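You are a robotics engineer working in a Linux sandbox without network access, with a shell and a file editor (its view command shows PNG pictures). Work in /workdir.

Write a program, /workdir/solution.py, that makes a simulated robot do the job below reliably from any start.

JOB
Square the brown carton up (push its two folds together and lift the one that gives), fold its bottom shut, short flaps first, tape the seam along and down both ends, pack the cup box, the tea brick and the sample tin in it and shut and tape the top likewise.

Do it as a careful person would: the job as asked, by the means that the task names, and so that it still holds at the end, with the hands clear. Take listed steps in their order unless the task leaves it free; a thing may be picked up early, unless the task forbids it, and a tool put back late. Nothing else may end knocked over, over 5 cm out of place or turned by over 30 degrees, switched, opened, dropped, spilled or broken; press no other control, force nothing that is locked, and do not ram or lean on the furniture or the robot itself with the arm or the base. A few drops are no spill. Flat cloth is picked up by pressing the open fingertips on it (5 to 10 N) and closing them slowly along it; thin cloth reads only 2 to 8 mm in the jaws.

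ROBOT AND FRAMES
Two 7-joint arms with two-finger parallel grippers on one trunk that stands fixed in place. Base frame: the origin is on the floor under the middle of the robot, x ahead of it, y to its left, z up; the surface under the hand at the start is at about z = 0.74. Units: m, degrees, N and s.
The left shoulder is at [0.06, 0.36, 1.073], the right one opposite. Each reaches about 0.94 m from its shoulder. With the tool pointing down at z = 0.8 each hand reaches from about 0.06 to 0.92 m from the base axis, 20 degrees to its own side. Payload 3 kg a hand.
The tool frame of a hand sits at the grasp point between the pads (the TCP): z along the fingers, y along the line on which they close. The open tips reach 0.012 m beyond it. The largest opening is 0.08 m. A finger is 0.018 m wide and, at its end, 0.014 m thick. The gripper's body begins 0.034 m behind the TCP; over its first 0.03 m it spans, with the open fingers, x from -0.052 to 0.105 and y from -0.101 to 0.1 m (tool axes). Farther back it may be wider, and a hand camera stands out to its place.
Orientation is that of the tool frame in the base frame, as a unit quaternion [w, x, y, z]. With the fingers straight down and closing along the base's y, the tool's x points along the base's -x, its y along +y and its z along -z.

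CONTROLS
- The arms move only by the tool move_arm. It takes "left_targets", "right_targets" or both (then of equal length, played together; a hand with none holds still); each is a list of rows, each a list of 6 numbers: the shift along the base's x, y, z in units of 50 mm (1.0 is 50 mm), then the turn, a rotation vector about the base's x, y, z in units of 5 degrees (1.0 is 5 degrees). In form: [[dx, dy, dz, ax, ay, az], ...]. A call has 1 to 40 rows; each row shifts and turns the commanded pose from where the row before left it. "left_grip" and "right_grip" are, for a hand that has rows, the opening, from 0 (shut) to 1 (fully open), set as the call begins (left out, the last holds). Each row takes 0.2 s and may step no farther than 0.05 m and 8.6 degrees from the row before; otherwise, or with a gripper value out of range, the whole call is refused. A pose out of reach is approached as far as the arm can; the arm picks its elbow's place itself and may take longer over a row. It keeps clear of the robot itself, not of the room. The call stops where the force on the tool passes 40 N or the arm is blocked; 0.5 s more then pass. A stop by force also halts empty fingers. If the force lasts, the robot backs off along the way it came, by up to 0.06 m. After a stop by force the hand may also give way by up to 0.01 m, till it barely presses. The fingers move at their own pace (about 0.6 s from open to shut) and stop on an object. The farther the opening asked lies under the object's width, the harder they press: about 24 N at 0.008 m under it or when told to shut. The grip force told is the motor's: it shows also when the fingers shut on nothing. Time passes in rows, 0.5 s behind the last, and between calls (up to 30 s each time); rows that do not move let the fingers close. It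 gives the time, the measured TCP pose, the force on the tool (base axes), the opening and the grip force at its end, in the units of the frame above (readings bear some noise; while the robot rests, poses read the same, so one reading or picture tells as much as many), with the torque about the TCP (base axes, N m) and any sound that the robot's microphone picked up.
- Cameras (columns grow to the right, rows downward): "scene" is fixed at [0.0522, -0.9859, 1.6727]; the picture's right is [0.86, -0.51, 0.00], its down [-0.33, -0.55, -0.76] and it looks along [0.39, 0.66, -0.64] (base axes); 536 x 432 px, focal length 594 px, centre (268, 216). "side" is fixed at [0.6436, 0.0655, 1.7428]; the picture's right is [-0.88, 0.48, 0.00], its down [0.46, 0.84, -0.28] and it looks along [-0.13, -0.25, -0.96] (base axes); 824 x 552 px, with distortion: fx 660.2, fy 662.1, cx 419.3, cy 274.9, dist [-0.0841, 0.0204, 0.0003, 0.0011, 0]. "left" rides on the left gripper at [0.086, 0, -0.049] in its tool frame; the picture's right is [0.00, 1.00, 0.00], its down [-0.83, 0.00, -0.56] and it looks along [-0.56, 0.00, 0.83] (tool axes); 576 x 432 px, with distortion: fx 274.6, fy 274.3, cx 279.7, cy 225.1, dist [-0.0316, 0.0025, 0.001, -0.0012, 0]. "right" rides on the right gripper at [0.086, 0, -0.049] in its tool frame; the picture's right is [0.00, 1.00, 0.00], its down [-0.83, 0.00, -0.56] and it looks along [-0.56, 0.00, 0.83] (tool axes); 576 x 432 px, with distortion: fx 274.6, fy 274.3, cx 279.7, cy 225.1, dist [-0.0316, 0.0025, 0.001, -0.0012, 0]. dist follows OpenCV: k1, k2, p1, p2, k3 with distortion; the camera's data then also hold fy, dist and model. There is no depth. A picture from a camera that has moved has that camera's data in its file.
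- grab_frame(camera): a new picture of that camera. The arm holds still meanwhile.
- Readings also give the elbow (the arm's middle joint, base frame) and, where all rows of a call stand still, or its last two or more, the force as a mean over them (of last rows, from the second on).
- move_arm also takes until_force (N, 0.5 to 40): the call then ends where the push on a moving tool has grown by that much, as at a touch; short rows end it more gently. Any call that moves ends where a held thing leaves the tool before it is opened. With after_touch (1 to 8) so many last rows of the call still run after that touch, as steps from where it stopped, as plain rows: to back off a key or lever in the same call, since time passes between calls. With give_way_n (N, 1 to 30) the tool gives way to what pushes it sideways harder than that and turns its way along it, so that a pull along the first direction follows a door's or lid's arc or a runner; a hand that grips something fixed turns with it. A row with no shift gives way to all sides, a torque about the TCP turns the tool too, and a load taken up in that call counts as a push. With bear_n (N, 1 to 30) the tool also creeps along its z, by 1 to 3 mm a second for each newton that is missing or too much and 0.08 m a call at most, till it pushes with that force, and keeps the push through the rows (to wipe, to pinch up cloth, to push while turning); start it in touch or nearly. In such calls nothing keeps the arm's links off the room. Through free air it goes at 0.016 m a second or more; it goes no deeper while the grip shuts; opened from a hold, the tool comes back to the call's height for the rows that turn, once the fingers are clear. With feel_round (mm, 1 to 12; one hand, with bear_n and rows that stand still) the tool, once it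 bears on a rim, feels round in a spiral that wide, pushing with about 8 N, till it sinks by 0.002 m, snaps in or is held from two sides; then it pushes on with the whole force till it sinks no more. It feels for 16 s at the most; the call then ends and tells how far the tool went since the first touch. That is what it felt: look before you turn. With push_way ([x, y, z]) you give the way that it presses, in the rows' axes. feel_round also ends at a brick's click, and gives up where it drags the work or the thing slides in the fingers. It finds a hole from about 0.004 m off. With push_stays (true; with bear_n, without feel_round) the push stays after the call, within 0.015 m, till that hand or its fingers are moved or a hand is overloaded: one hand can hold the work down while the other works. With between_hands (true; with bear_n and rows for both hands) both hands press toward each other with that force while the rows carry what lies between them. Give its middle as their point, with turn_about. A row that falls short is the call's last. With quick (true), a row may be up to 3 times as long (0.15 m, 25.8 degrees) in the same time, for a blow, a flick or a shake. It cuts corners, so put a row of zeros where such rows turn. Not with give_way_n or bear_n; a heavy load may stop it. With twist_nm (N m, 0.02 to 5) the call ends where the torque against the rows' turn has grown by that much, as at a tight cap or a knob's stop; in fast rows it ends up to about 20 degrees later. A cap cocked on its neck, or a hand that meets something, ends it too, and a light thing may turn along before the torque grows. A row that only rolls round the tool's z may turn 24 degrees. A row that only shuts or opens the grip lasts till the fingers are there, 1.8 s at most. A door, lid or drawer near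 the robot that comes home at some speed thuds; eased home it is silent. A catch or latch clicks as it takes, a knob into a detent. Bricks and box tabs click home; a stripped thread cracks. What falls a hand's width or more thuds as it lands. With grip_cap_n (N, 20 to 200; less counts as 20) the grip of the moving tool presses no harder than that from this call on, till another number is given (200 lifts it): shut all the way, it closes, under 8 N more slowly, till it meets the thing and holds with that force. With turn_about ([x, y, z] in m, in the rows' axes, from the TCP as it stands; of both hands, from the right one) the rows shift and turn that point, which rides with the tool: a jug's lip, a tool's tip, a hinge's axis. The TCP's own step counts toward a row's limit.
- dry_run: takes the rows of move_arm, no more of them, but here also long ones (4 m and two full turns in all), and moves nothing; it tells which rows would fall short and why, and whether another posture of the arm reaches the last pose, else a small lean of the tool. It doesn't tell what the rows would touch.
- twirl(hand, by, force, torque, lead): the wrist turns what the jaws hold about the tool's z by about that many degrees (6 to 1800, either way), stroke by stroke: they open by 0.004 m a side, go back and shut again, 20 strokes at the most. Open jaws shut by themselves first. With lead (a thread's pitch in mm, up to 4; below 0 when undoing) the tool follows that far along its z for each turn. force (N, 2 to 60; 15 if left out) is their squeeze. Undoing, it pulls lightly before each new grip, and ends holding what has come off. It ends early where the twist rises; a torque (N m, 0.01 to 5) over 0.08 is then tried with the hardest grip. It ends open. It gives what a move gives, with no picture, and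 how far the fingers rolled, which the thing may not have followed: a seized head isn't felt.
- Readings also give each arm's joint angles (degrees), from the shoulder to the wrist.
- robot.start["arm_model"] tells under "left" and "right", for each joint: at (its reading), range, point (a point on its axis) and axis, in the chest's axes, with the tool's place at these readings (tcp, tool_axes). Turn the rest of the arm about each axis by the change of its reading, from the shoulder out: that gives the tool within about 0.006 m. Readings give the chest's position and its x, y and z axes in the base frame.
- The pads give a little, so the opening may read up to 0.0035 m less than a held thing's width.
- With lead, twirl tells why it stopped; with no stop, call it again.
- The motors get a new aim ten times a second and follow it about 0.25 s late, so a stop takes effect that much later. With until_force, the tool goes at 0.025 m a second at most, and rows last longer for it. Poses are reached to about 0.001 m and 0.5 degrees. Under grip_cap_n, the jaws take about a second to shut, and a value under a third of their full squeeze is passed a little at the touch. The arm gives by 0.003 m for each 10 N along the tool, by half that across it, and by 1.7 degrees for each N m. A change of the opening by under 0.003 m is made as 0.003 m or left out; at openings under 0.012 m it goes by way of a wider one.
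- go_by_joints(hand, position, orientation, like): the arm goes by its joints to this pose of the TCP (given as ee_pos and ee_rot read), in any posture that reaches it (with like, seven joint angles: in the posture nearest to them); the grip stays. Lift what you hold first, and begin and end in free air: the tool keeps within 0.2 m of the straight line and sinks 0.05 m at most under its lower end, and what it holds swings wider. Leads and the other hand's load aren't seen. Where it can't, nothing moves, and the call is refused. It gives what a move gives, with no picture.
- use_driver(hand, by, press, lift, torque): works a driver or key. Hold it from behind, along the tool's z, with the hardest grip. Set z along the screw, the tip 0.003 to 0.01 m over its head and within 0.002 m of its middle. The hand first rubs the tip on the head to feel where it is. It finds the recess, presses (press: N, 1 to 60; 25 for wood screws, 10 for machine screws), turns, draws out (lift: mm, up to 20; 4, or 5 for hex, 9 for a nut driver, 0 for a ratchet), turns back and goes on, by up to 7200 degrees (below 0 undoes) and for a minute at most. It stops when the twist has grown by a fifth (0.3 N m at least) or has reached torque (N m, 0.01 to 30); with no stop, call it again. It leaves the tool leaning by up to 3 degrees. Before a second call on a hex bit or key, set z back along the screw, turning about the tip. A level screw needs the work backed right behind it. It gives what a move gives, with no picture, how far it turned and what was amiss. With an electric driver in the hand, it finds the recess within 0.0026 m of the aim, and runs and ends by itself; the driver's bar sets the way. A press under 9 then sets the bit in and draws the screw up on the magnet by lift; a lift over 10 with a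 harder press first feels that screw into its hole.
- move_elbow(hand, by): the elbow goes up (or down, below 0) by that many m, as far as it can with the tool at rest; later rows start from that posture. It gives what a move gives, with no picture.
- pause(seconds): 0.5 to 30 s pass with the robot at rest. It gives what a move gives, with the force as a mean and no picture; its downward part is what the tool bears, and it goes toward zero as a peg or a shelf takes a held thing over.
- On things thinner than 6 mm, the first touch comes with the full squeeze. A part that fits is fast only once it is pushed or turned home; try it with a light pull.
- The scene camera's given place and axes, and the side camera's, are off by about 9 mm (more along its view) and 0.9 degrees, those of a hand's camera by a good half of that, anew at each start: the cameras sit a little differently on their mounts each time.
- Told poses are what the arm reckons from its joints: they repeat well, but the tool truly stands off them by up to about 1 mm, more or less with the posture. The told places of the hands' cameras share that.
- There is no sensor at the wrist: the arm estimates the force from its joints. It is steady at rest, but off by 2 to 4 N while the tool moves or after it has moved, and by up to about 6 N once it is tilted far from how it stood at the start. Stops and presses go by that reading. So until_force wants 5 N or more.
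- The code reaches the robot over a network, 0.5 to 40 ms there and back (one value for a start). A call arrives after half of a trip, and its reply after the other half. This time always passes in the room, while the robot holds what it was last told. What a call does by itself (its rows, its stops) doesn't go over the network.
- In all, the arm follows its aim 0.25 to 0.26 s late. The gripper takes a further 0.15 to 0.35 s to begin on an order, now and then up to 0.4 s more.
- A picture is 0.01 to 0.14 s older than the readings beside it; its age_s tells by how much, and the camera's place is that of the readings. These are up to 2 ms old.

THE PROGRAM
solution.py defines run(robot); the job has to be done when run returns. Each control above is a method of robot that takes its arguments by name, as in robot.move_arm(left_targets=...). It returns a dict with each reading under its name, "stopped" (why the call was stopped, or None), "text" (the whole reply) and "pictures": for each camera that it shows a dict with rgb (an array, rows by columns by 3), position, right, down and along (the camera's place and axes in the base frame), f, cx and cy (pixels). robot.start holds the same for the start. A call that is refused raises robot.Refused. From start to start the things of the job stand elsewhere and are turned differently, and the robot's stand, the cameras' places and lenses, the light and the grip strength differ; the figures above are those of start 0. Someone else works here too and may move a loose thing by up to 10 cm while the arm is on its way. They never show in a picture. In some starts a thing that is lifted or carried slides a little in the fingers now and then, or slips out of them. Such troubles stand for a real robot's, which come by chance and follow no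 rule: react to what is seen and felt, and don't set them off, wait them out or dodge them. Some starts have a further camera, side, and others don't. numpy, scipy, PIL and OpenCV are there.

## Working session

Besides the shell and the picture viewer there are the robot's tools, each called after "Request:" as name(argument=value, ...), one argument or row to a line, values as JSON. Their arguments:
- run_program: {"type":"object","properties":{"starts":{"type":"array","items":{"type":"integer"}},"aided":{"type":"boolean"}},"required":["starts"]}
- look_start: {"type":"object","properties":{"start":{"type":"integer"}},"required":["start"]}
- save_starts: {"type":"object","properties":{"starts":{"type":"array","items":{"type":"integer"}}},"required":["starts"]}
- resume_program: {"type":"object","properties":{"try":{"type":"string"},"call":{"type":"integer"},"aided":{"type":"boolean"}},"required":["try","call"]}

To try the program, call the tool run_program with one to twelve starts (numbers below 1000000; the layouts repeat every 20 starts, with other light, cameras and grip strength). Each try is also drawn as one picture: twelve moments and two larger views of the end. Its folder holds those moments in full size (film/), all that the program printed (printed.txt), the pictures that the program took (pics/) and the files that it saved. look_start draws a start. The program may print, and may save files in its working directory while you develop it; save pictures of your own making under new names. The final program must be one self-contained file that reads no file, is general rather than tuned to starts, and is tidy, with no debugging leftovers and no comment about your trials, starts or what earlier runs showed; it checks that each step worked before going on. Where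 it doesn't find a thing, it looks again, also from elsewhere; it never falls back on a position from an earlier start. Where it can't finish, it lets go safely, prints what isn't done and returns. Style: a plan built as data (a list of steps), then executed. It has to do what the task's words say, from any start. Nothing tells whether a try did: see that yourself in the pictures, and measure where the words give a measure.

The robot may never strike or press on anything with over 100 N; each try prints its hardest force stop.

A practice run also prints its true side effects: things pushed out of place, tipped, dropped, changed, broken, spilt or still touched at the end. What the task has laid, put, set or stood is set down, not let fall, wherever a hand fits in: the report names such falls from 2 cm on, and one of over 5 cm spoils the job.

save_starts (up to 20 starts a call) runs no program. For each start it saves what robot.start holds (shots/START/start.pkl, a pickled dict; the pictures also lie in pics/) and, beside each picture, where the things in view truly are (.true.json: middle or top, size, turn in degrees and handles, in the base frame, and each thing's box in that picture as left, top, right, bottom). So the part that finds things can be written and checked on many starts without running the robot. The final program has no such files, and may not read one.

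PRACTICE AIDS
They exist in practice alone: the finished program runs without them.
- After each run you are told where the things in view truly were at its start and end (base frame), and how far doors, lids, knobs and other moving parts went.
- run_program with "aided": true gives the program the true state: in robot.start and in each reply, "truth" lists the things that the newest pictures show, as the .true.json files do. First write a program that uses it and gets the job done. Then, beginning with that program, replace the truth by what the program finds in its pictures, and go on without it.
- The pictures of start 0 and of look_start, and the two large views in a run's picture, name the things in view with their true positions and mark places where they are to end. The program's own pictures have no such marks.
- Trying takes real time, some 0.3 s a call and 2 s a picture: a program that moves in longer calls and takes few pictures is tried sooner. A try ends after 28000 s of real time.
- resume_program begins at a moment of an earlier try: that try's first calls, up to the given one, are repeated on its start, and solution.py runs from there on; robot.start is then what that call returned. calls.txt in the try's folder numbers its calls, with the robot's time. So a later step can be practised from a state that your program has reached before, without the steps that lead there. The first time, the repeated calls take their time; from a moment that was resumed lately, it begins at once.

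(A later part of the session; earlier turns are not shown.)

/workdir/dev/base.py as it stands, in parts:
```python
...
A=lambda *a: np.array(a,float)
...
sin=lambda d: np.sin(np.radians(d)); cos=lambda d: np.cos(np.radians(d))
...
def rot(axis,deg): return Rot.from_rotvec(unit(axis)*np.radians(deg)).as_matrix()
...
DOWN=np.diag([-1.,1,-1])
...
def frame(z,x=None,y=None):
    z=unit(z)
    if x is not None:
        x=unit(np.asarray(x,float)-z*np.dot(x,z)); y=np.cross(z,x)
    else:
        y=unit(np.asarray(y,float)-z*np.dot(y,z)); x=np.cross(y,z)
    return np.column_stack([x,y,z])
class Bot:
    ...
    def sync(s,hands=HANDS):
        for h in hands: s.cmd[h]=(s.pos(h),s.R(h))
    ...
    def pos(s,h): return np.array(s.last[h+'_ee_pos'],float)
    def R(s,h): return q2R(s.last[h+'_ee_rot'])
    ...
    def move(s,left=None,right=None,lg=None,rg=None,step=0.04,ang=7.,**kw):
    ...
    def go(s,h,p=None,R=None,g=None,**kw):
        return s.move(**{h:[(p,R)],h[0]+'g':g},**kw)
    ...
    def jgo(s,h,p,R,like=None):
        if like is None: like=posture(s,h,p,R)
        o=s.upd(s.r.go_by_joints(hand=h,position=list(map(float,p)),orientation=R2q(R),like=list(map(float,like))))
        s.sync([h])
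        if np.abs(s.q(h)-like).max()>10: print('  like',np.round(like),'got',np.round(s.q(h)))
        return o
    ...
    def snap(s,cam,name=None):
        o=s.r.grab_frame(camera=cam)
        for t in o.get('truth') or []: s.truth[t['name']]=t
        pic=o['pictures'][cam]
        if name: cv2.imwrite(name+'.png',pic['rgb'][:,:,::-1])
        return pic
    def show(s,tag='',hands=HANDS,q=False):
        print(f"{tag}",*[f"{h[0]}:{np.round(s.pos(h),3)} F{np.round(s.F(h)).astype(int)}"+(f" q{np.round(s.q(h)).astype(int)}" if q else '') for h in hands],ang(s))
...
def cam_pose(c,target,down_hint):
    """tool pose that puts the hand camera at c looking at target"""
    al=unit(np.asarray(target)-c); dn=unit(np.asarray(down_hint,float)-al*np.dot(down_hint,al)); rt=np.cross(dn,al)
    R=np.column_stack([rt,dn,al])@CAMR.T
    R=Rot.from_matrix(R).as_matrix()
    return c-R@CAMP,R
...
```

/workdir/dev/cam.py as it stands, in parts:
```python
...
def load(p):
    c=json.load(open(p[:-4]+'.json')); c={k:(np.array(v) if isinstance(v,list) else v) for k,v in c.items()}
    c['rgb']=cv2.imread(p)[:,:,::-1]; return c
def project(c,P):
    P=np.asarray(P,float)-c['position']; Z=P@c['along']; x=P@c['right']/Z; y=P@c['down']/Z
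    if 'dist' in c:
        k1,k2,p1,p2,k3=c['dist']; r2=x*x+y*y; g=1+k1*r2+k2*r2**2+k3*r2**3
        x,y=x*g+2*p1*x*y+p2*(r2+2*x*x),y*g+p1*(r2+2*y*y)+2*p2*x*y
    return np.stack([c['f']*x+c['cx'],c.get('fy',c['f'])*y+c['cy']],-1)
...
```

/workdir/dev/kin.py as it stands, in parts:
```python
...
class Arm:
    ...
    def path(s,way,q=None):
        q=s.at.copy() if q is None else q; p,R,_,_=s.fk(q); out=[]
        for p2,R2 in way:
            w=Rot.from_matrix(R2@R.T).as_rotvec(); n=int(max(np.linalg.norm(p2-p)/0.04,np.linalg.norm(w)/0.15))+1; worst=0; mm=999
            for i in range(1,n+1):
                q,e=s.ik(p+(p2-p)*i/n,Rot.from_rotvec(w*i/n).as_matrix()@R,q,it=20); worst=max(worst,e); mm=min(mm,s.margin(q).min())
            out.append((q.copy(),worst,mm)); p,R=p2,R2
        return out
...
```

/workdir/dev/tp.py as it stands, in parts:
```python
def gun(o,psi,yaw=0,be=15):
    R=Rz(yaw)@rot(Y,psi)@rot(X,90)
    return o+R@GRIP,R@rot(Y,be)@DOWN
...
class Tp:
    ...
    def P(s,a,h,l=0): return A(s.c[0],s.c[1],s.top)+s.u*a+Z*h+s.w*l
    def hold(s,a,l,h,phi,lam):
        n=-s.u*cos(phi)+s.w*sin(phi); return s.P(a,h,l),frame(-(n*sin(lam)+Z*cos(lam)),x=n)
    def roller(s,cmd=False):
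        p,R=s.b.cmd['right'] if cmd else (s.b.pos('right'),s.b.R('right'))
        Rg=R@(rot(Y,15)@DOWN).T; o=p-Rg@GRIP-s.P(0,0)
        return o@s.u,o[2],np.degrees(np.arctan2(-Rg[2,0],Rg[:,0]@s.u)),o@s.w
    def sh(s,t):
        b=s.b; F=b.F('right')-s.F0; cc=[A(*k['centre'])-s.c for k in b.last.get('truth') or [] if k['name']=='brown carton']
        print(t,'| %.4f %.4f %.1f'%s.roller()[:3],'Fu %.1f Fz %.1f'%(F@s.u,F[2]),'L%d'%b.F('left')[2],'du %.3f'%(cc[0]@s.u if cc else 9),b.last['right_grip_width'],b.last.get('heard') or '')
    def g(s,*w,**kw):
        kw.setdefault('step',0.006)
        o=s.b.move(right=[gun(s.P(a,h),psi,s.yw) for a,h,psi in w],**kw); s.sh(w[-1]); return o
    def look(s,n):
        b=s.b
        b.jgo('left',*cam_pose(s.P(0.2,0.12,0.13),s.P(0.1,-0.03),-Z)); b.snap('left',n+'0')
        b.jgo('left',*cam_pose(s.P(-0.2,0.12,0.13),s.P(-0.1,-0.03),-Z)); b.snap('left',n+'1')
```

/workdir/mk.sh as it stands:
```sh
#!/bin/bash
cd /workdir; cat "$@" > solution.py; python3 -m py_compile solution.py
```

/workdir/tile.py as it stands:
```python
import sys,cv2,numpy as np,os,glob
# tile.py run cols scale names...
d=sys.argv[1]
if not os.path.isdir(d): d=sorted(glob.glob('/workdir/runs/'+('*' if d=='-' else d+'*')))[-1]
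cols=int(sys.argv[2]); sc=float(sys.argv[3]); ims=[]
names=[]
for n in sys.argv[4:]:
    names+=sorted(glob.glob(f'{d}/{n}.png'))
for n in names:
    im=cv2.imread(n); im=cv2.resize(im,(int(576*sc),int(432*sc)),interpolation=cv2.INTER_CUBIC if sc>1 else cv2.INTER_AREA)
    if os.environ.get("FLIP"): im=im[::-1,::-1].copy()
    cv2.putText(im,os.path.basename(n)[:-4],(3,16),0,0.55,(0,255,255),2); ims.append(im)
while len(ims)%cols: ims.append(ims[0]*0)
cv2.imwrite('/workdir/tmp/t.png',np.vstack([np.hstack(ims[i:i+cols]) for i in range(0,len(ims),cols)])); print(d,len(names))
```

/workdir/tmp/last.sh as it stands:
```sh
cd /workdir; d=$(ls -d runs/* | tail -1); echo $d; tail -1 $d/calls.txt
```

Request:
resume_program(
  try="022_start15",
  call=95,
  aided=true,
)

```text
start 15: the program ran to its end; ended at 194 s after 39 calls; force stops 0; side effects: carton back bottom is still touched; carton front bottom is still touched; tape gun is still touched; picture: runs/040_start15/film.png
truly, at the start (base frame, m): brown carton middle [0.5, 0.002, 0.742], turned -93.0 degrees; cup box middle [0.567, 0.316, 0.762], turned -6.0 degrees; brown carton inside top [0.451, 0.004, 0.813], turned -93.0 degrees; tea brick middle [0.655, 0.188, 0.753], turned 141.0 degrees; sample tin middle [0.442, 0.283, 0.762], turned 162.0 degrees; small caddy middle [0.523, 0.415, 0.765], turned 90.0 degrees; clay lid rest middle [0.37, 0.425, 0.753], turned 90.0 degrees; celadon cup middle [0.445, 0.47, 0.755], turned 90.0 degrees; celadon strainer middle [0.605, 0.445, 0.752], turned 90.0 degrees; brown carton back bottom flap middle [0.401, -0.133, 0.751], turned to 0.0 degrees (shut 90.0, open 0.0); caddy stopper middle [0.523, 0.49, 0.751], turned 90.0 degrees;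 brown carton front bottom flap middle [0.409, 0.007, 0.742], turned to 0.0 degrees (shut 90.0, open 0.0); brown carton left bottom flap middle [0.415, 0.037, 0.748], turned to 0.0 degrees (shut 90.0, open 0.0); brown carton back wall middle [0.492, -0.138, 0.751], turned to 178.0 degrees (shut 90.0, open 0.0); brown carton right bottom flap middle [0.403, -0.163, 0.744], turned to -0.0 degrees (shut 90.0, open 0.0); brown carton left wall middle [0.502, 0.032, 0.748], turned to 2.0 degrees (shut 90.0, open 0.0)
truly, at the end (base frame, m): brown carton middle [0.494, -0.104, 0.866], turned 30.0 degrees; cup box middle [0.567, 0.316, 0.762], turned -6.0 degrees; brown carton inside top [0.458, -0.042, 0.916], turned 30.0 degrees; tea brick middle [0.655, 0.188, 0.753], turned 141.0 degrees; sample tin middle [0.442, 0.283, 0.762], turned 162.0 degrees; brown carton left bottom flap middle [0.404, -0.075, 0.918], turned to 90.5 degrees (shut 90.0, open 0.0); red tape gun middle [0.664, 0.08, 0.974], turned -150.0 degrees; brown carton front bottom flap middle [0.476, -0.073, 0.922], turned to 90.3 degrees (shut 90.0, open 0.0); brown carton back bottom flap middle [0.445, -0.008, 0.922], turned to 90.4 degrees (shut 90.0, open 0.0); brown carton left wall middle [0.373, -0.092, 0.866], turned to 87.2 degrees (shut 90.0, open 0.0); brown carton back wall middle [0.427, 0.023, 0.866], turned to 92.8 degrees (shut 90.0, open 0.0); brown carton right bottom flap middle [0.517, -0.006, 0.918], turned to 90.9 degrees (shut 90.0, open 0.0); brown carton left top flap middle [0.373, -0.092, 0.779], turned to -0.0 degrees (shut 90.0, open 0.0); brown carton right wall middle [0.549, 0.011, 0.866], turned to 87.2 degrees (shut 90.0, open 0.0); brown carton front top flap middle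 [0.494, -0.104, 0.775], turned to 1.2 degrees (shut 90.0, open 0.0); brown carton back top flap middle [0.428, 0.022, 0.775], turned to 1.8 degrees (shut 90.0, open 0.0)
truly, parts that move: brown carton back bottom flap turns from 90 (shut) to 0 (open) degrees: 0 at the start, 0 to 90.4 on the way, 90.4 at the end; brown carton front bottom flap turns from 90 (shut) to 0 (open) degrees: 0 at the start, -0.7 to 90.3 on the way, 90.3 at the end; brown carton left bottom flap turns from 90 (shut) to 0 (open) degrees: 0 at the start, 0 to 149.8 on the way, 90.5 at the end; brown carton back wall turns from 90 (shut) to 0 (open) degrees: 178 at the start, 45 to 178 on the way, 92.8 at the end; brown carton right bottom flap turns from 90 (shut) to 0 (open) degrees: -0 at the start, -0 to 150.5 on the way, 90.9 at the end; brown carton left wall turns from 90 (shut) to 0 (open) degrees: 2 at the start, 2 to 135 on the way, 87.2 at the end; brown carton right wall turns from 90 (shut) to 0 (open) degrees: 2 at the start, 2 to 135 on the way, 87.2 at the end; brown carton left top flap turns from 90 (shut) to 0 (open) degrees: 0 at the start, 0 to 0 on the way, -0 at the end
clamp l:[0.502 0.082 0.892] F[0 9 0] r:[ 0.504 -0.091  0.892] F[  0 -10   1] bbf=51.7 fbf=51.8 ftf=1.1 lbf=90.6 rbf=90.9 rw=87.2 | c[0.5, -0.076, 0.866] y1.0 t90
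turned l:[0.418 0.035 0.892] F[-6  9  2] q[ 40   5   8 150  47   5 -58] r:[ 0.504 -0.115  0.892] F[ 3 -8  0] q[  22   11    2  133   32   42 -121] bbf=51.7 fbf=51.8 ftf=1.1 lbf=90.6 rbf=90.9 rw=87.5 | c[0.494, -0.104, 0.867] y30.0 t90
free l:[0.398 0.071 1.063] F[-2 -1  1] r:[ 0.524 -0.15   1.062] F[-2 -1 -1] bbf=51.6 fbf=51.8 ftf=1.1 lbf=90.6 rbf=90.9 rw=87.4 | c[0.494, -0.103, 0.866] y30.0 t90
at r:[ 0.527 -0.374  0.769] F[-1 -1  0] bbf=51.6 fbf=51.8 ftf=1.1 lbf=90.6 | c[0.494, -0.103, 0.866] y30.0 t90
  STOP stopped in row 3 (right hand): the held thing left the tool; the commanded pose is now the measured one
took {'name': 'red tape gun', 'centre': [0.564, -0.366, 0.769], 'size': [0.307, 0.125, 0.058], 'yaw': 2.0, 'tilt': 0, 'foot_top_z': [0.74, 0.798], 'handles': [[0.471, -0.387, 0.769]]} 0.0 [-0.0005 -0.0001  0.3   ]
at r:[ 0.519 -0.385  0.769] F[-3  1  1] bbf=51.6 fbf=51.8 ftf=1.1 lbf=90.6 | c[0.494, -0.103, 0.866] y30.0 t90
took {'name': 'red tape gun', 'centre': [0.564, -0.366, 1.069], 'size': [0.307, 0.125, 0.058], 'yaw': 2.0, 'tilt': 0, 'foot_top_z': [1.04, 1.098], 'handles': [[0.471, -0.387, 1.069]]} 0.0218 [-0.0004 -0.0013  0.3   ]
box [ 0.46  -0.039  0.866] 30.094241476445003
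H1 l:[ 0.404 -0.072  0.938] F[ 0  0 16] q[ 45   7   5 136 -45  21  76] r:[ 0.519 -0.385  1.069] F[-2  0 -5] q[  1  -6  -3 124  -2  78  -4] bbf=90.4 btf=1.7 fbf=90.3 ftf=1.3 lbf=90.5 rbf=90.9 rw=87.2 | c[0.494, -0.104, 0.866] y30.0 t90
far l:[ 0.404 -0.072  0.938] F[ 0  0 16] q[ 45   7   5 136 -45  21  76] r:[0.669 0.082 1.023] F[ 1  0 -1] q[15 55  6 72 94 98 83] bbf=90.4 btf=1.8 fbf=90.3 ftf=1.2 lbf=90.5 rbf=90.9 rw=87.2 | c[0.494, -0.104, 0.866] y30.0 t90
```

```bash
cd /workdir; bash tmp/last.sh; cat > dev/e26.py <<'E'
def run(robot):
    b=Bot(robot); t=Tp(b,0.924); u=t.u; b.sync(['right'])
    t.g((0.119,-0.05,118))
    t.g((0.119,-0.05,118),bear_n=5,push_way=list(-u))
    t.b.move(right=[(None,None)]*5,bear_n=5,push_way=list(-u)); t.sh('bear')
    a=t.roller(True)[0]
    t.g((a,-0.025,118)); t.g((a,0.0,118)); t.g((0.114,0.010,112)); t.g((0.108,0.016,100)); t.g((0.098,0.016,90))
    t.b.move(right=[(None,None)]*6,bear_n=6,push_way=[0,0,-1]); t.sh('bear')
    h=t.roller(True)[1]
    t.g((0.07,h,85))
    b.move(left=[t.hold(-0.065,0,0.04,45,25),t.hold(-0.03,0.08,0.06,80,35),t.hold(0.02,0.062,0.04,90,35)],lg=0.9); b.go('left',*t.hold(0.02,0.062,0.006,90,35),step=0.01); t.sh('H2'); b.show('',q=True)
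    t.g((0.03,h,55)); t.g((-0.03,h-0.001,40)); t.g((-0.098,h-0.002,25)); b.snap('side','a0')
    t.g((-0.108,0.009,20)); t.g((-0.115,0.002,20),(-0.117,-0.006,20))
    t.b.move(right=[(None,None)]*6,bear_n=6,push_way=list(u)); t.sh('bear')
    a=t.roller(True)[0]
    for h in(-0.02,-0.04,-0.06,-0.078): t.g((a,h,20))
    b.show('',q=True); b.snap('scene','a1')
    for k in range(1,9):
        psi=20+5*k
        o=t.g((a-0.0012*k,-0.078,psi))
        if 'snap' in (o.get('heard') or ''): break
    t.g((-0.15,-0.078,psi)); t.g((-0.15,0.05,45),step=0.04); b.go('right',*gun(t.P(0.1,0.15,-0.3),45,0))
    b.go('left',*t.hold(0.02,0.07,0.15,90,35),g=1); t.look('c'); b.snap('side','a2'); b.show('end')
E
./mk.sh dev/base.py dev/prim.py dev/tp.py dev/e26.py
```

```text
runs/040_start15
134 194.3 s grab_frame
```

Request:
resume_program(
  try="040_start15",
  call=134,
  aided=true,
)

```text
start 15: the program ran to its end; ended at 262 s after 43 calls; force stops 1, the hardest at 52 N; side effects: carton left is still touched; tape gun is still touched; picture: runs/041_start15/film.png
truly, at the start (base frame, m): brown carton middle [0.5, 0.002, 0.742], turned -93.0 degrees; cup box middle [0.567, 0.316, 0.762], turned -6.0 degrees; brown carton inside top [0.451, 0.004, 0.813], turned -93.0 degrees; tea brick middle [0.655, 0.188, 0.753], turned 141.0 degrees; sample tin middle [0.442, 0.283, 0.762], turned 162.0 degrees; small caddy middle [0.523, 0.415, 0.765], turned 90.0 degrees; clay lid rest middle [0.37, 0.425, 0.753], turned 90.0 degrees; celadon cup middle [0.445, 0.47, 0.755], turned 90.0 degrees; celadon strainer middle [0.605, 0.445, 0.752], turned 90.0 degrees; brown carton back bottom flap middle [0.401, -0.133, 0.751], turned to 0.0 degrees (shut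 90.0, open 0.0); caddy stopper middle [0.523, 0.49, 0.751], turned 90.0 degrees; brown carton front bottom flap middle [0.409, 0.007, 0.742], turned to 0.0 degrees (shut 90.0, open 0.0); brown carton left bottom flap middle [0.415, 0.037, 0.748], turned to 0.0 degrees (shut 90.0, open 0.0); brown carton back wall middle [0.492, -0.138, 0.751], turned to 178.0 degrees (shut 90.0, open 0.0); brown carton right bottom flap middle [0.403, -0.163, 0.744], turned to -0.0 degrees (shut 90.0, open 0.0); brown carton left wall middle [0.502, 0.032, 0.748], turned to 2.0 degrees (shut 90.0, open 0.0)
truly, at the end (base frame, m): brown carton middle [0.209, -0.1, 0.858], turned 4.0 degrees; cup box middle [0.567, 0.316, 0.762], turned -6.0 degrees; brown carton inside top [0.245, -0.05, 0.796], turned 4.0 degrees; tea brick middle [0.655, 0.188, 0.753], turned 141.0 degrees; sample tin middle [0.442, 0.283, 0.762], turned 162.0 degrees; red tape gun middle [0.628, -0.249, 1.215], turned 0.0 degrees; brown carton right bottom flap middle [0.303, -0.044, 0.831], turned to 89.6 degrees (shut 90.0, open 0.0); brown carton front bottom flap middle [0.226, -0.043, 0.826], turned to 88.3 degrees (shut 90.0, open 0.0); brown carton right wall middle [0.335, -0.094, 0.852], turned to 88.5 degrees (shut 90.0, open 0.0); brown carton front top flap middle [0.214, -0.191, 0.86], turned to 1.3 degrees (shut 90.0, open 0.0); brown carton back bottom flap middle [0.267, -0.043, 0.767], turned to 88.6 degrees (shut 90.0, open 0.0); brown carton right top flap middle [0.343, -0.181, 0.858], turned to -8.4 degrees (shut 90.0, open 0.0); brown carton back wall middle [0.289, -0.1, 0.738], turned to 91.5 degrees (shut 90.0, open 0.0); brown carton left wall middle [0.163, -0.105, 0.743], turned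 to 88.5 degrees (shut 90.0, open 0.0); brown carton back top flap middle [0.291, -0.19, 0.745], turned to 7.9 degrees (shut 90.0, open 0.0); brown carton left top flap middle [0.167, -0.193, 0.746], turned to -0.0 degrees (shut 90.0, open 0.0)
truly, parts that move: brown carton back bottom flap turns from 90 (shut) to 0 (open) degrees: 0 at the start, 0 to 90.4 on the way, 88.6 at the end; brown carton front bottom flap turns from 90 (shut) to 0 (open) degrees: 0 at the start, 0 to 90.3 on the way, 88.3 at the end; brown carton left bottom flap turns from 90 (shut) to 0 (open) degrees: 0 at the start, 0 to 90.6 on the way, 89.6 at the end; brown carton back wall turns from 90 (shut) to 0 (open) degrees: 178 at the start, 91.5 to 178 on the way, 91.5 at the end; brown carton right bottom flap turns from 90 (shut) to 0 (open) degrees: -0 at the start, -0 to 90.9 on the way, 89.6 at the end; brown carton left wall turns from 90 (shut) to 0 (open) degrees: 2 at the start, 2 to 88.5 on the way, 88.5 at the end; brown carton right wall turns from 90 (shut) to 0 (open) degrees: 87.4 at the start, 87.2 to 88.5 on the way, 88.5 at the end; brown carton back top flap turns from 90 (shut) to 0 (open) degrees: -0.6 at the start, -1.2 to 7.9 on the way, 7.9 at the end
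66] y30.0 t90
  heard rip, rip
(0.03, np.float64(0.010041597240891376), 55) | 0.0297 0.0119 54.7 Fu 0.5 Fz -1.9 L8 du -0.003 0.0218 rip, rip
(-0.03, np.float64(0.009041597240891375), 40) | -0.0312 0.0103 40.2 Fu -0.3 Fz -2.0 L8 du -0.003 0.0218 
(-0.098, np.float64(0.008041597240891376), 25) | -0.0993 0.0081 25.3 Fu -1.0 Fz -0.2 L8 du -0.003 0.0218 snap
(-0.108, 0.009, 20) | -0.1082 0.0088 20.3 Fu 0.7 Fz -2.7 L8 du -0.003 0.0218 
(-0.117, -0.006, 20) | -0.1178 -0.0057 20.1 Fu -0.4 Fz -1.9 L9 du -0.003 0.0218 
bear | -0.1086 -0.0051 20.0 Fu -1.4 Fz -3.6 L8 du -0.003 0.0218 
(np.float64(-0.10856054224062299), -0.02, 20) | -0.1090 -0.0207 20.3 Fu -2.5 Fz -0.6 L8 du -0.003 0.0218 
(np.float64(-0.10856054224062299), -0.04, 20) | -0.1087 -0.0409 20.3 Fu -3.0 Fz -2.6 L8 du -0.003 0.0218 
(np.float64(-0.10856054224062299), -0.06, 20) | -0.1089 -0.0601 20.1 Fu -2.1 Fz -2.6 L8 du -0.003 0.0218 
(np.float64(-0.10856054224062299), -0.078, 20) | -0.1086 -0.0782 20.1 Fu -1.8 Fz -1.8 L9 du -0.003 0.0218 
 l:[0.45  0.022 0.939] F[-3  0  9] q[ 141  -16 -105  153   -6  -10  -22] r:[ 0.224 -0.176  0.942] F[-1  0 -2] q[  1  11   3 157  51 102 -61] bbf=88.7 fbf=88.5 lbf=90.5 rbf=90.9 rw=87.2 | c[0.495, -0.106, 0.866] y30.0 t90
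(np.float64(-0.109760542240623), -0.078, 25) | -0.1092 -0.0768 24.6 Fu -1.2 Fz -2.0 L8 du -0.003 0.0218 
(np.float64(-0.11096054224062299), -0.078, 30) | -0.1099 -0.0769 29.6 Fu -0.5 Fz -2.7 L8 du -0.003 0.0218 
(np.float64(-0.112160542240623), -0.078, 35) | -0.1109 -0.0770 34.7 Fu -1.3 Fz -3.0 L9 du -0.003 0.0218 
(np.float64(-0.11336054224062299), -0.078, 40) | -0.1129 -0.0774 39.8 Fu -1.7 Fz -3.0 L9 du -0.003 0.0218 
(np.float64(-0.114560542240623), -0.078, 45) | -0.1142 -0.0776 44.9 Fu -0.8 Fz -1.8 L8 du -0.003 0.0218 
(np.float64(-0.11576054224062299), -0.078, 50) | -0.1152 -0.0775 49.7 Fu -0.1 Fz -3.1 L8 du -0.003 0.0218 
(np.float64(-0.116960542240623), -0.078, 55) | -0.1189 -0.0779 55.3 Fu -5.1 Fz 1.0 L8 du 0.002 0.0218 
(np.float64(-0.11816054224062299), -0.078, 60) | -0.1226 -0.0776 60.6 Fu -8.7 Fz 3.2 L8 du 0.009 0.0218 
(-0.15, -0.078, 60) | -0.1493 -0.0777 59.8 Fu 0.3 Fz -2.7 L8 du 0.009 0.0218 
(-0.15, 0.05, 45) | -0.1496 0.0498 45.2 Fu 0.3 Fz -2.6 L8 du 0.009 0.0218 
  like [  72.   -0.   13.  158. -113.   72.  -20.] got [  45.    0.   39.  158. -113.   73.  -20.]
end l:[ 0.256 -0.042  0.952] F[-7  2  5] r:[ 0.589 -0.249  1.23 ] F[1 0 0] bbf=88.6 btf=7.9 fbf=88.3 ftf=1.3 lbf=89.6 rbf=89.6 rtf=-8.4 rw=88.5 | c[0.209, -0.1, 0.858] y4.0 t148
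```

```bash
cd /workdir; head -14 runs/041*/printed.txt; python3 tile.py 041 3 0.9 a0 a1 c0
```

```text
box [ 0.4605 -0.04    0.866 ] 29.95360816780149
(0.119, -0.05, 118) | 0.1183 -0.0506 118.1 Fu 0.4 Fz -1.2 L15 du -0.002 0.0218 
(0.119, -0.05, 118) | 0.1180 -0.0500 118.1 Fu 1.0 Fz -0.9 L15 du -0.002 0.0218 
bear | 0.1155 -0.0499 118.1 Fu 1.2 Fz -1.6 L16 du -0.002 0.0218 
(np.float64(0.11545098505712827), -0.025, 118) | 0.1164 -0.0259 117.9 Fu 0.3 Fz -4.3 L15 du -0.002 0.0218 
(np.float64(0.11545098505712827), 0.0, 118) | 0.1151 -0.0008 118.0 Fu 0.2 Fz -3.7 L15 du -0.002 0.0218 
(0.114, 0.01, 112) | 0.1132 0.0103 112.3 Fu 1.0 Fz -2.2 L16 du -0.002 0.0218 
(0.108, 0.016, 100) | 0.1083 0.0158 100.1 Fu 1.1 Fz -1.1 L16 du -0.002 0.0218 
(0.098, 0.016, 90) | 0.0980 0.0159 90.1 Fu 0.1 Fz -2.2 L16 du -0.002 0.0218 
bear | 0.0986 0.0100 90.1 Fu -0.5 Fz -1.7 L15 du -0.002 0.0218 
(0.07, np.float64(0.010041597240891376), 85) | 0.0705 0.0099 84.8 Fu 1.8 Fz -1.1 L16 du -0.002 0.0218 
  STOP stopped in row 4 (left hand): the force on the tool passed its limit at 52 N (the readings are from after the stop); the commanded pose is n
H2 | 0.0701 0.0111 84.9 Fu 0.5 Fz 2.3 L10 du -0.003 0.0218 
 l:[0.45  0.022 0.94 ] F[-3  0 10] q[ 141  -16 -105  153   -6  -10  -22] r:[0.536 0.003 1.124] F[1 1 2] q[  8  26   8 107  89 109  45] bbf=84.4 btf=-1.2 fbf=83.9 ftf=4 lbf=90.5 rbf=90.9 rw=87.2 | c[0.495, -0.106, 0.866] y30.0 t90
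/workdir/runs/041_start15 3
```

View /workdir/tmp/t.png

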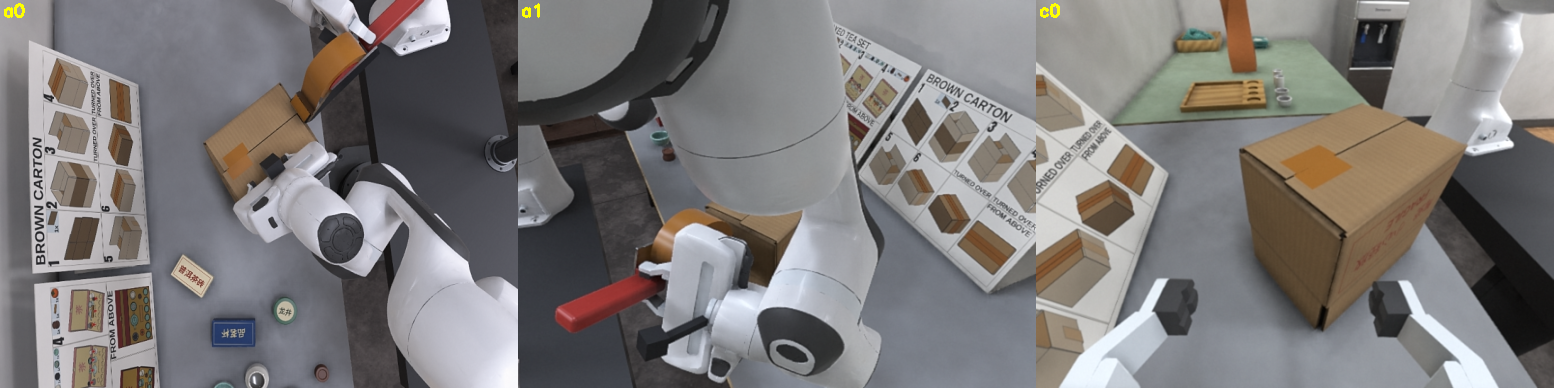

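```bash
cd /workdir
python3 - <<'E'
s=open('/workdir/dev/tp.py').read()
s=s.replace("""        print(t,'| %.4f""","""        gg=[A(*k['centre']) for k in b.last.get('truth') or [] if k['name']=='red tape gun']
        sl=((b.R('right')@(rot(Y,15)@DOWN).T).T@(gg[0]-b.pos('right'))-A(0.0455,0.0165,0))*1000 if gg else A(99,99,99)
        if not isinstance(t,str): t=' '.join('%.3f'%v for v in t[:2])
        print(t,'sl',sl.round().astype(int),'| %.4f""")
s=s.replace("""        b.jgo('left',*cam_pose(s.P(0.2,0.12,0.13),s.P(0.1,-0.03),-Z)); b.snap('left',n+'0')
        b.jgo('left',*cam_pose(s.P(-0.2,0.12,0.13),s.P(-0.1,-0.03),-Z)); b.snap('left',n+'1')""","""        b.go('left',s.P(0.1,0.2,0.1)); b.jgo('left',*cam_pose(s.P(0.22,0.2,0.05),s.P(0.1,-0.03),-Z)); b.snap('left',n+'0')
        b.jgo('right',A(0.5,-0.45,1.15),DOWN); b.snap('scene',n+'1')""")
s=s.replace("    def look(","""    def bear(s,n,way,rows=8):
        s.b.move(right=[(None,None)]*rows,bear_n=n,push_way=list(way)); s.sh('bear')
    def slide(s,da,dh,psi,n,way,**kw):
        a,h,_,_=s.roller(True); return s.g((a+da,h+dh,psi),bear_n=n,push_way=list(way),**kw)
    def look(""")
open('/workdir/dev/tp.py','w').write(s)
E
cat > dev/e27.py <<'E'
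N=8
def run(robot):
    b=Bot(robot); t=Tp(b,0.924); u=t.u; b.sync(['right']); R=frame(-Z,x=u)
    t.g((0.119,-0.05,118)); t.bear(N,-u); t.bear(N,-u)
    t.slide(0,0.025,118,N,-u); t.slide(0,0.022,118,N,-u)
    a=t.roller(True)[0]
    t.g((a,0.010,115)); t.g((a-0.002,0.02,105),(0.098,0.02,90))
    t.bear(N,-Z); t.bear(N,-Z); dx=t.roller()[1]-0.010
    t.slide(-0.015,0,90,N,-Z)
    b.move(left=[(b.pos('left')+Z*0.05,None),(t.P(-0.03,0.15,0.2),None)]); b.jgo('left',t.P(0.07,0.17,0.2),R); t.sh('gone')
    t.slide(-0.03,0,65,N,-Z); t.slide(-0.04,0,45,N,-Z); t.slide(-0.04,0,35,N,-Z); t.slide(-0.04,0,30,N,-Z)
    t.slide(-0.098-t.roller(True)[0],0,22,N,-Z)
    b.go('left',t.P(0.07,0.06),R,g=0.85); b.go('left',t.P(0.07,0.006),step=0.01); t.sh('H2'); b.show('',q=True)
    h=t.roller(True)[1]
    t.g((-0.112-dx,h,20)); t.g((-0.12-dx,0.002,20),(-0.12-dx,-0.006,20))
    t.bear(N,u); t.bear(N,u)
    for i in range(3): t.slide(0,-0.024,20,N,u)
    b.show('',q=True); a,h,_,_=t.roller()
    for k in range(1,9):
        psi=20+5*k
        o=t.g((a-0.0012*k,h,psi))
        if 'snap' in (o.get('heard') or ''): break
    t.g((-0.15,-0.078,psi)); t.g((-0.15,0.05,45),step=0.04); b.go('right',*gun(t.P(0.0,0.15,-0.3),45,0))
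    b.go('left',t.P(0.07,0.17),g=1); t.look('c'); b.snap('side','a2'); b.show('end')
E
./mk.sh dev/base.py dev/prim.py dev/tp.py dev/e27.py
```

```text
(no output)
```

Request:
resume_program(
  try="040_start15",
  call=134,
  aided=true,
)

```text
start 15: the program ran to its end; ended at 276 s after 46 calls; force stops 0; side effects: tape gun is still touched; picture: runs/042_start15/film.png
truly, at the start (base frame, m): brown carton middle [0.5, 0.002, 0.742], turned -93.0 degrees; cup box middle [0.567, 0.316, 0.762], turned -6.0 degrees; brown carton inside top [0.451, 0.004, 0.813], turned -93.0 degrees; tea brick middle [0.655, 0.188, 0.753], turned 141.0 degrees; sample tin middle [0.442, 0.283, 0.762], turned 162.0 degrees; small caddy middle [0.523, 0.415, 0.765], turned 90.0 degrees; clay lid rest middle [0.37, 0.425, 0.753], turned 90.0 degrees; celadon cup middle [0.445, 0.47, 0.755], turned 90.0 degrees; celadon strainer middle [0.605, 0.445, 0.752], turned 90.0 degrees; brown carton back bottom flap middle [0.401, -0.133, 0.751], turned to 0.0 degrees (shut 90.0, open 0.0); caddy stopper middle [0.523, 0.49, 0.751], turned 90.0 degrees; brown carton front bottom flap middle [0.409, 0.007, 0.742], turned to 0.0 degrees (shut 90.0, open 0.0); brown carton left bottom flap middle [0.415, 0.037, 0.748], turned to 0.0 degrees (shut 90.0, open 0.0); brown carton back wall middle [0.492, -0.138, 0.751], turned to 178.0 degrees (shut 90.0, open 0.0); brown carton right bottom flap middle [0.403, -0.163, 0.744], turned to -0.0 degrees (shut 90.0, open 0.0); brown carton left wall middle [0.502, 0.032, 0.748], turned to 2.0 degrees (shut 90.0, open 0.0)
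truly, at the end (base frame, m): brown carton middle [0.504, -0.1, 0.866], turned 33.0 degrees; cup box middle [0.567, 0.316, 0.762], turned -6.0 degrees; brown carton inside top [0.466, -0.04, 0.916], turned 33.0 degrees; tea brick middle [0.655, 0.188, 0.753], turned 141.0 degrees; sample tin middle [0.442, 0.283, 0.762], turned 162.0 degrees; red tape gun middle [0.536, -0.433, 1.16], turned 0.0 degrees; brown carton right bottom flap middle [0.523, -0.001, 0.918], turned to 90.8 degrees (shut 90.0, open 0.0); brown carton right wall middle [0.554, 0.017, 0.866], turned to 87.4 degrees (shut 90.0, open 0.0); brown carton back bottom flap middle [0.451, -0.006, 0.922], turned to 90.3 degrees (shut 90.0, open 0.0); brown carton front bottom flap middle [0.485, -0.07, 0.922], turned to 90.2 degrees (shut 90.0, open 0.0); brown carton back wall middle [0.432, 0.024, 0.866], turned to 92.6 degrees (shut 90.0, open 0.0); brown carton right top flap middle [0.554, 0.017, 0.779], turned to -0.0 degrees (shut 90.0, open 0.0); brown carton left bottom flap middle [0.413, -0.075, 0.918], turned to 90.5 degrees (shut 90.0, open 0.0); brown carton back top flap middle [0.432, 0.023, 0.775], turned to 1.1 degrees (shut 90.0, open 0.0); brown carton front top flap middle [0.504, -0.1, 0.775], turned to 0.8 degrees (shut 90.0, open 0.0); leaflet middle [0.858, -0.058, 0.873], turned -89.0 degrees
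truly, parts that move: brown carton back bottom flap turns from 90 (shut) to 0 (open) degrees: 0 at the start, 0 to 90.4 on the way, 90.3 at the end; brown carton front bottom flap turns from 90 (shut) to 0 (open) degrees: 0 at the start, 0 to 90.4 on the way, 90.2 at the end; brown carton left bottom flap turns from 90 (shut) to 0 (open) degrees: 0 at the start, 0 to 90.5 on the way, 90.5 at the end; brown carton back wall turns from 90 (shut) to 0 (open) degrees: 178 at the start, 92.6 to 178 on the way, 92.6 at the end; brown carton right bottom flap turns from 90 (shut) to 0 (open) degrees: -0 at the start, -0 to 90.9 on the way, 90.8 at the end; brown carton left wall turns from 90 (shut) to 0 (open) degrees: 2 at the start, 2 to 87.4 on the way, 87.4 at the end; brown carton left top flap turns from 90 (shut) to 0 (open) degrees: -0 at the start, -0 to -0 on the way, -0 at the end; brown carton right wall turns from 90 (shut) to 0 (open) degrees: 87.2 at the start, 87.2 to 87.4 on the way, 87.4 at the end
0.5 Fz -2.3 L0 du -0.003 0.0218 rip
-0.033 0.007 sl [-7  1  1] | -0.0321 0.0068 34.8 Fu 0.6 Fz -1.1 L0 du -0.003 0.0218 
-0.072 0.007 sl [-8  1  0] | -0.0720 0.0072 29.8 Fu 0.2 Fz -0.6 L0 du -0.003 0.0218 snap
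-0.098 0.007 sl [-7  0  1] | -0.0977 0.0074 21.9 Fu -0.4 Fz -1.2 L0 du -0.003 0.0218 rip
H2 sl [-7  0  1] | -0.0979 0.0071 22.1 Fu -1.5 Fz -2.3 L12 du -0.003 0.0218 
 l:[ 0.522 -0.006  0.936] F[ 0  0 12] q[  35   16    3  118   -2   46 -110] r:[ 0.236 -0.169  1.033] F[-1  0 -2] q[  0  -6   2 158  54 113 -46] bbf=90.2 btf=1.2 fbf=90.3 ftf=1.5 lbf=90.5 rbf=90.9 rw=87.2 | c[0.494, -0.104, 0.866] y30.0 t90
-0.106 0.007 sl [-8  1  0] | -0.1058 0.0066 20.0 Fu 0.4 Fz -2.3 L12 du -0.003 0.0218 
-0.114 -0.006 sl [-7  1  1] | -0.1143 -0.0063 20.0 Fu -1.1 Fz -1.8 L12 du -0.003 0.0218 
bear sl [-8  1  0] | -0.1079 -0.0097 21.0 Fu -5.7 Fz -2.7 L11 du -0.002 0.0218 rip
bear sl [-8  1  0] | -0.1070 -0.0097 21.3 Fu -8.3 Fz -1.6 L11 du -0.002 0.0218 
-0.107 -0.034 sl [-7  0  0] | -0.1053 -0.0340 19.9 Fu -7.3 Fz -1.7 L12 du 0.001 0.0218 rip
-0.105 -0.058 sl [-8  0  0] | -0.1044 -0.0572 20.0 Fu -8.6 Fz -1.1 L11 du 0.001 0.0218 rip
-0.104 -0.081 sl [-7  0  0] | -0.1045 -0.0811 20.0 Fu -7.5 Fz -0.5 L11 du 0.002 0.0222 
 l:[ 0.523 -0.005  0.936] F[ 3  0 12] q[  35   17    3  118   -2   45 -110] r:[ 0.228 -0.174  0.939] F[-7 -2  0] q[  1  12   3 156  51 102 -61] bbf=90.3 btf=1.7 fbf=90.3 ftf=1 lbf=90.5 rbf=90.9 rw=87.2 | c[0.499, -0.103, 0.866] y32.0 t90
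-0.106 -0.081 sl [-8  0  0] | -0.1044 -0.0810 24.9 Fu -4.2 Fz -2.8 L11 du 0.002 0.0222 
-0.107 -0.081 sl [-7  0  1] | -0.1045 -0.0794 29.4 Fu -3.8 Fz -3.6 L11 du 0.002 0.0222 
-0.108 -0.081 sl [-7  1  0] | -0.1046 -0.0794 34.4 Fu -3.0 Fz -1.1 L11 du 0.002 0.0222 
-0.109 -0.081 sl [-7  0  1] | -0.1047 -0.0792 39.3 Fu -1.5 Fz -2.3 L10 du 0.002 0.0222 
-0.110 -0.081 sl [-7 -1  1] | -0.1054 -0.0793 44.0 Fu -2.8 Fz -2.5 L11 du 0.002 0.0222 
-0.112 -0.081 sl [-7  0  1] | -0.1109 -0.0797 49.6 Fu -12.1 Fz 2.3 L11 du 0.003 0.0222 
-0.113 -0.081 sl [-8  0  1] | -0.1136 -0.0786 54.5 Fu -18.2 Fz 7.3 L11 du 0.005 0.0222 
-0.114 -0.081 sl [-8 -1  1] | -0.1152 -0.0775 59.5 Fu -19.8 Fz 13.6 L11 du 0.010 0.0226 
-0.150 -0.078 sl [-8  1  0] | -0.1434 -0.0771 58.8 Fu -0.1 Fz -1.6 L12 du 0.009 0.0218 
-0.150 0.050 sl [-7  1  0] | -0.1443 0.0521 43.9 Fu -1.3 Fz -1.7 L11 du 0.009 0.0218 snap
end l:[0.623 0.108 1.026] F[0 0 1] r:[ 0.5  -0.45  1.15] F[ 0  0 -5] bbf=90.3 btf=1.1 fbf=90.2 lbf=90.5 rbf=90.8 rw=87.4 | c[0.504, -0.1, 0.866] y33.0 t90
```

```bash
cd /workdir; head -22 runs/042*/printed.txt; python3 tile.py 042 3 0.9 c0 c1 a2
```

```text
box [ 0.4605 -0.04    0.866 ] 29.95360816780149
0.119 -0.050 sl [-8  1  0] | 0.1185 -0.0502 118.1 Fu 0.8 Fz -0.9 L15 du -0.002 0.0218 
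bear sl [-8  1  0] | 0.1133 -0.0505 118.1 Fu 0.8 Fz -0.5 L16 du -0.002 0.0218 
bear sl [-8  0  0] | 0.1115 -0.0514 117.3 Fu 3.2 Fz -2.2 L15 du -0.002 0.0218 
0.112 -0.026 sl [-8  1  0] | 0.1107 -0.0274 117.5 Fu 3.8 Fz -2.8 L16 du -0.004 0.0218 rip
0.111 -0.005 sl [-8  1  0] | 0.1079 -0.0035 118.4 Fu 4.3 Fz 0.5 L16 du -0.002 0.0218 rip
0.108 0.010 sl [-7  1  0] | 0.1046 0.0098 116.0 Fu 0.1 Fz -2.1 L16 du -0.002 0.0218 
0.098 0.020 sl [-7  1  0] | 0.0930 0.0183 91.1 Fu 0.5 Fz -1.6 L16 du -0.002 0.0218 
bear sl [-8  1  0] | 0.0927 0.0097 91.1 Fu -0.1 Fz -0.5 L16 du -0.002 0.0218 
bear sl [-8  1  1] | 0.0920 0.0037 91.3 Fu 1.9 Fz 6.0 L16 du -0.002 0.0218 
0.077 0.004 sl [-8  1  0] | 0.0772 0.0038 90.0 Fu 1.9 Fz 2.3 L16 du -0.002 0.0218 rip
gone sl [-7  0  0] | 0.0778 0.0040 89.8 Fu -0.7 Fz 3.1 L0 du -0.003 0.0218 
0.047 0.004 sl [-8  1  1] | 0.0487 0.0043 64.8 Fu 1.4 Fz -1.1 L0 du -0.003 0.0218 rip
0.009 0.004 sl [-8  1  0] | 0.0072 0.0071 45.3 Fu 0.5 Fz -2.3 L0 du -0.003 0.0218 rip
-0.033 0.007 sl [-7  1  1] | -0.0321 0.0068 34.8 Fu 0.6 Fz -1.1 L0 du -0.003 0.0218 
-0.072 0.007 sl [-8  1  0] | -0.0720 0.0072 29.8 Fu 0.2 Fz -0.6 L0 du -0.003 0.0218 snap
-0.098 0.007 sl [-7  0  1] | -0.0977 0.0074 21.9 Fu -0.4 Fz -1.2 L0 du -0.003 0.0218 rip
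H2 sl [-7  0  1] | -0.0979 0.0071 22.1 Fu -1.5 Fz -2.3 L12 du -0.003 0.0218 
 l:[ 0.522 -0.006  0.936] F[ 0  0 12] q[  35   16    3  118   -2   46 -110] r:[ 0.236 -0.169  1.033] F[-1  0 -2] q[  0  -6   2 158  54 113 -46] bbf=90.2 btf=1.2 fbf=90.3 ftf=1.5 lbf=90.5 rbf=90.9 rw=87.2 | c[0.494, -0.104, 0.866] y30.0 t90
-0.106 0.007 sl [-8  1  0] | -0.1058 0.0066 20.0 Fu 0.4 Fz -2.3 L12 du -0.003 0.0218 
-0.114 -0.006 sl [-7  1  1] | -0.1143 -0.0063 20.0 Fu -1.1 Fz -1.8 L12 du -0.003 0.0218 
bear sl [-8  1  0] | -0.1079 -0.0097 21.0 Fu -5.7 Fz -2.7 L11 du -0.002 0.0218 rip
/workdir/runs/042_start15 3
```

View /workdir/tmp/t.png

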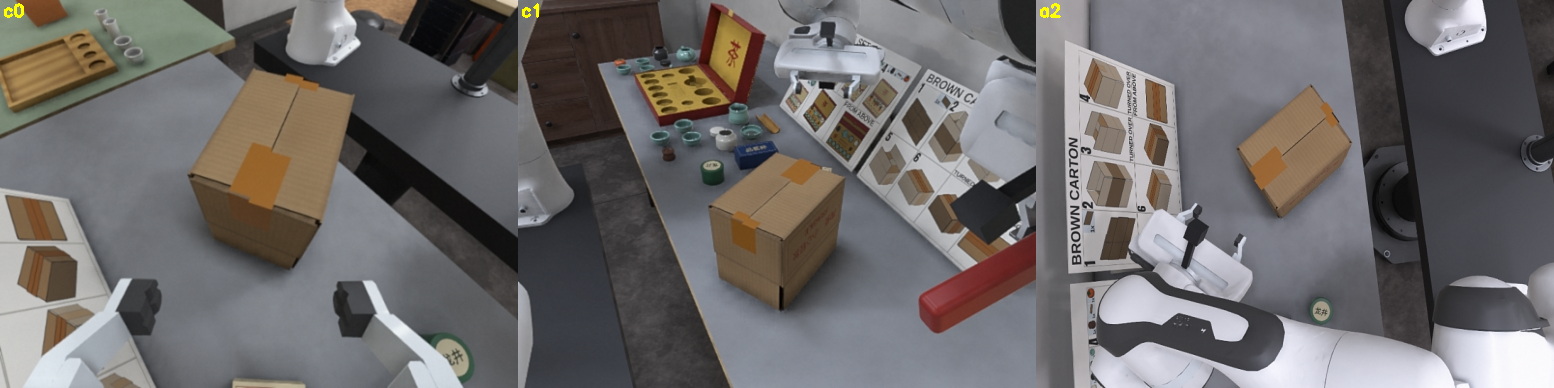

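```bash
cd /workdir; cat > tmp/w.py <<'E'
import sys,glob,cv2,numpy as np
sys.path.insert(0,'dev'); from cam import *
# unfold: w.py run cx cy yaw top
d=sorted(glob.glob('runs/'+sys.argv[1]+'*'))[-1]; cx,cy,yw,top=map(float,sys.argv[2:6]); yw=np.radians(yw)
u=np.array([np.cos(yw),np.sin(yw),0]); w=np.array([-u[1],u[0],0]); z=np.array([0,0,1.]); C=np.array([cx,cy,top])
S,W=np.meshgrid(np.arange(-0.21,0.21,0.0005),np.arange(0.05,-0.05,-0.0005))
a=np.clip(S,-0.1035,0.1035); h=-(np.abs(S)-np.abs(a)); P=C+a[...,None]*u+W[...,None]*w+h[...,None]*z
o=[]
for f in sorted(glob.glob(d+'/pics/*.png'))[-int(sys.argv[6]):]:
    c=load(f); uv=project(c,P).astype(np.float32); im=cv2.remap(np.ascontiguousarray(c['rgb'][:,:,::-1]),uv[...,0],uv[...,1],cv2.INTER_CUBIC)
    for s in(-0.1035,0.1035,-0.1535,0.1535): cv2.line(im,(int((s+0.21)/0.0005),0),(int((s+0.21)/0.0005),25),(255,0,0),1)
    cv2.putText(im,f.split('/')[-1],(3,195),0,0.5,(0,255,255),1); o.append(im)
cv2.imwrite('tmp/t.png',np.vstack(o))
E
ls runs/042*/pics; python3 tmp/w.py 042 0.468 -0.038 33 0.924 3
```

```text
162_side.json
162_side.png
163_side.json
163_side.png
164_scene.json
164_scene.png
211_left.json
211_left.png
213_scene.json
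213_scene.png
214_side.json
214_side.png
```

View /workdir/tmp/t.png

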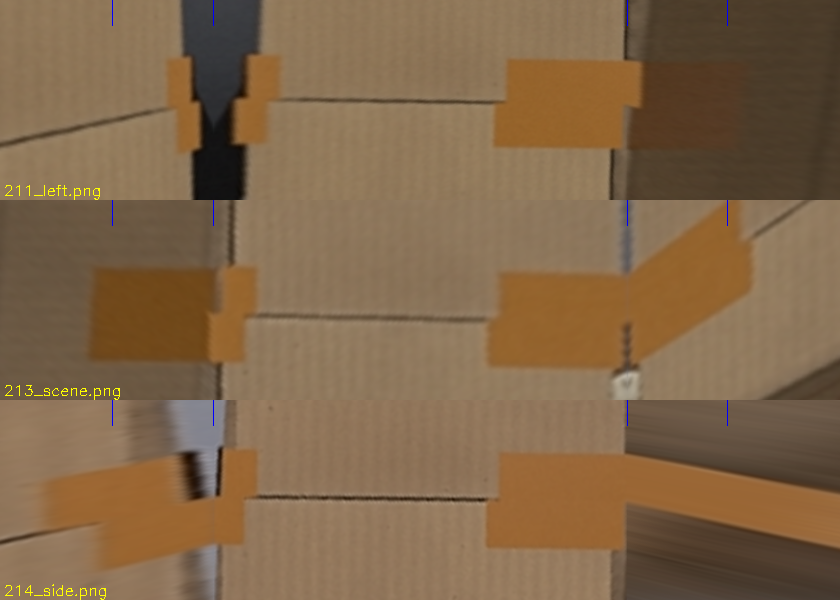

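```bash
cd /workdir
cat > dev/e28.py <<'E'
def run(robot):
    b=Bot(robot); t=Tp(b,0.924); u=t.u; b.sync(['right']); R=frame(-Z,x=u)
    t.g((0.119,-0.06,118)); t.bear(8,-u,16)
    t.slide(0,0.057,118,8,-u)
    a=t.roller(True)[0]
    t.g((a,0.010,115),(a-0.002,0.02,105),(0.1,0.02,90))
    t.bear(6,-Z,18); dx=t.roller()[1]-0.0112
    H=lambda psi: 0.012+dx*sin(psi)-0.001-4.5*(0.15+1.04*cos(psi)**2)/1000
    G=lambda a,psi: (a-dx*cos(psi),H(psi),psi)
    t.g(G(0.083,90))
    b.move(left=[(b.pos('left')+Z*0.05,None),(t.P(-0.03,0.15,0.2),None)]); b.jgo('left',t.P(0.07,0.17,0.2),R); t.sh('gone')
    t.g(G(0.068,77),G(0.053,65)); t.g(G(0.035,53),G(0.015,42)); t.g(G(-0.025,35)); t.g(G(-0.065,28)); t.g(G(-0.098,22))
    b.go('left',t.P(0.07,0.06),R,g=0.85); b.go('left',t.P(0.07,0.003),step=0.01); t.sh('H2')
    t.g(G(-0.112,20),(-0.12-dx,0.002,20),(-0.12-dx,-0.004,20))
    t.bear(6,u,14)
    t.slide(0,-0.06+0.34*dx-t.roller(True)[1],20,6,u)
    a,h,_,_=t.roller(); a+=dx*cos(20); h-=dx*sin(20)
    for k,psi in enumerate((25,30,35,40,45,50,55)):
        o=t.g((a-0.004-max(0,psi-45)*0.0004-dx*cos(psi),h-min(0.028,0.01*(k+1))+dx*sin(psi),psi))
        if 'snap' in (o.get('heard') or ''): break
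    t.g((-0.15,-0.078,psi)); t.g((-0.15,0.05,45),step=0.04); b.go('right',*gun(t.P(0.0,0.15,-0.3),45,0))
    b.go('left',t.P(0.07,0.17),g=1); t.look('c'); b.snap('side','a2'); b.show('end')
E
./mk.sh dev/base.py dev/prim.py dev/tp.py dev/e28.py
```

```text
(no output)
```

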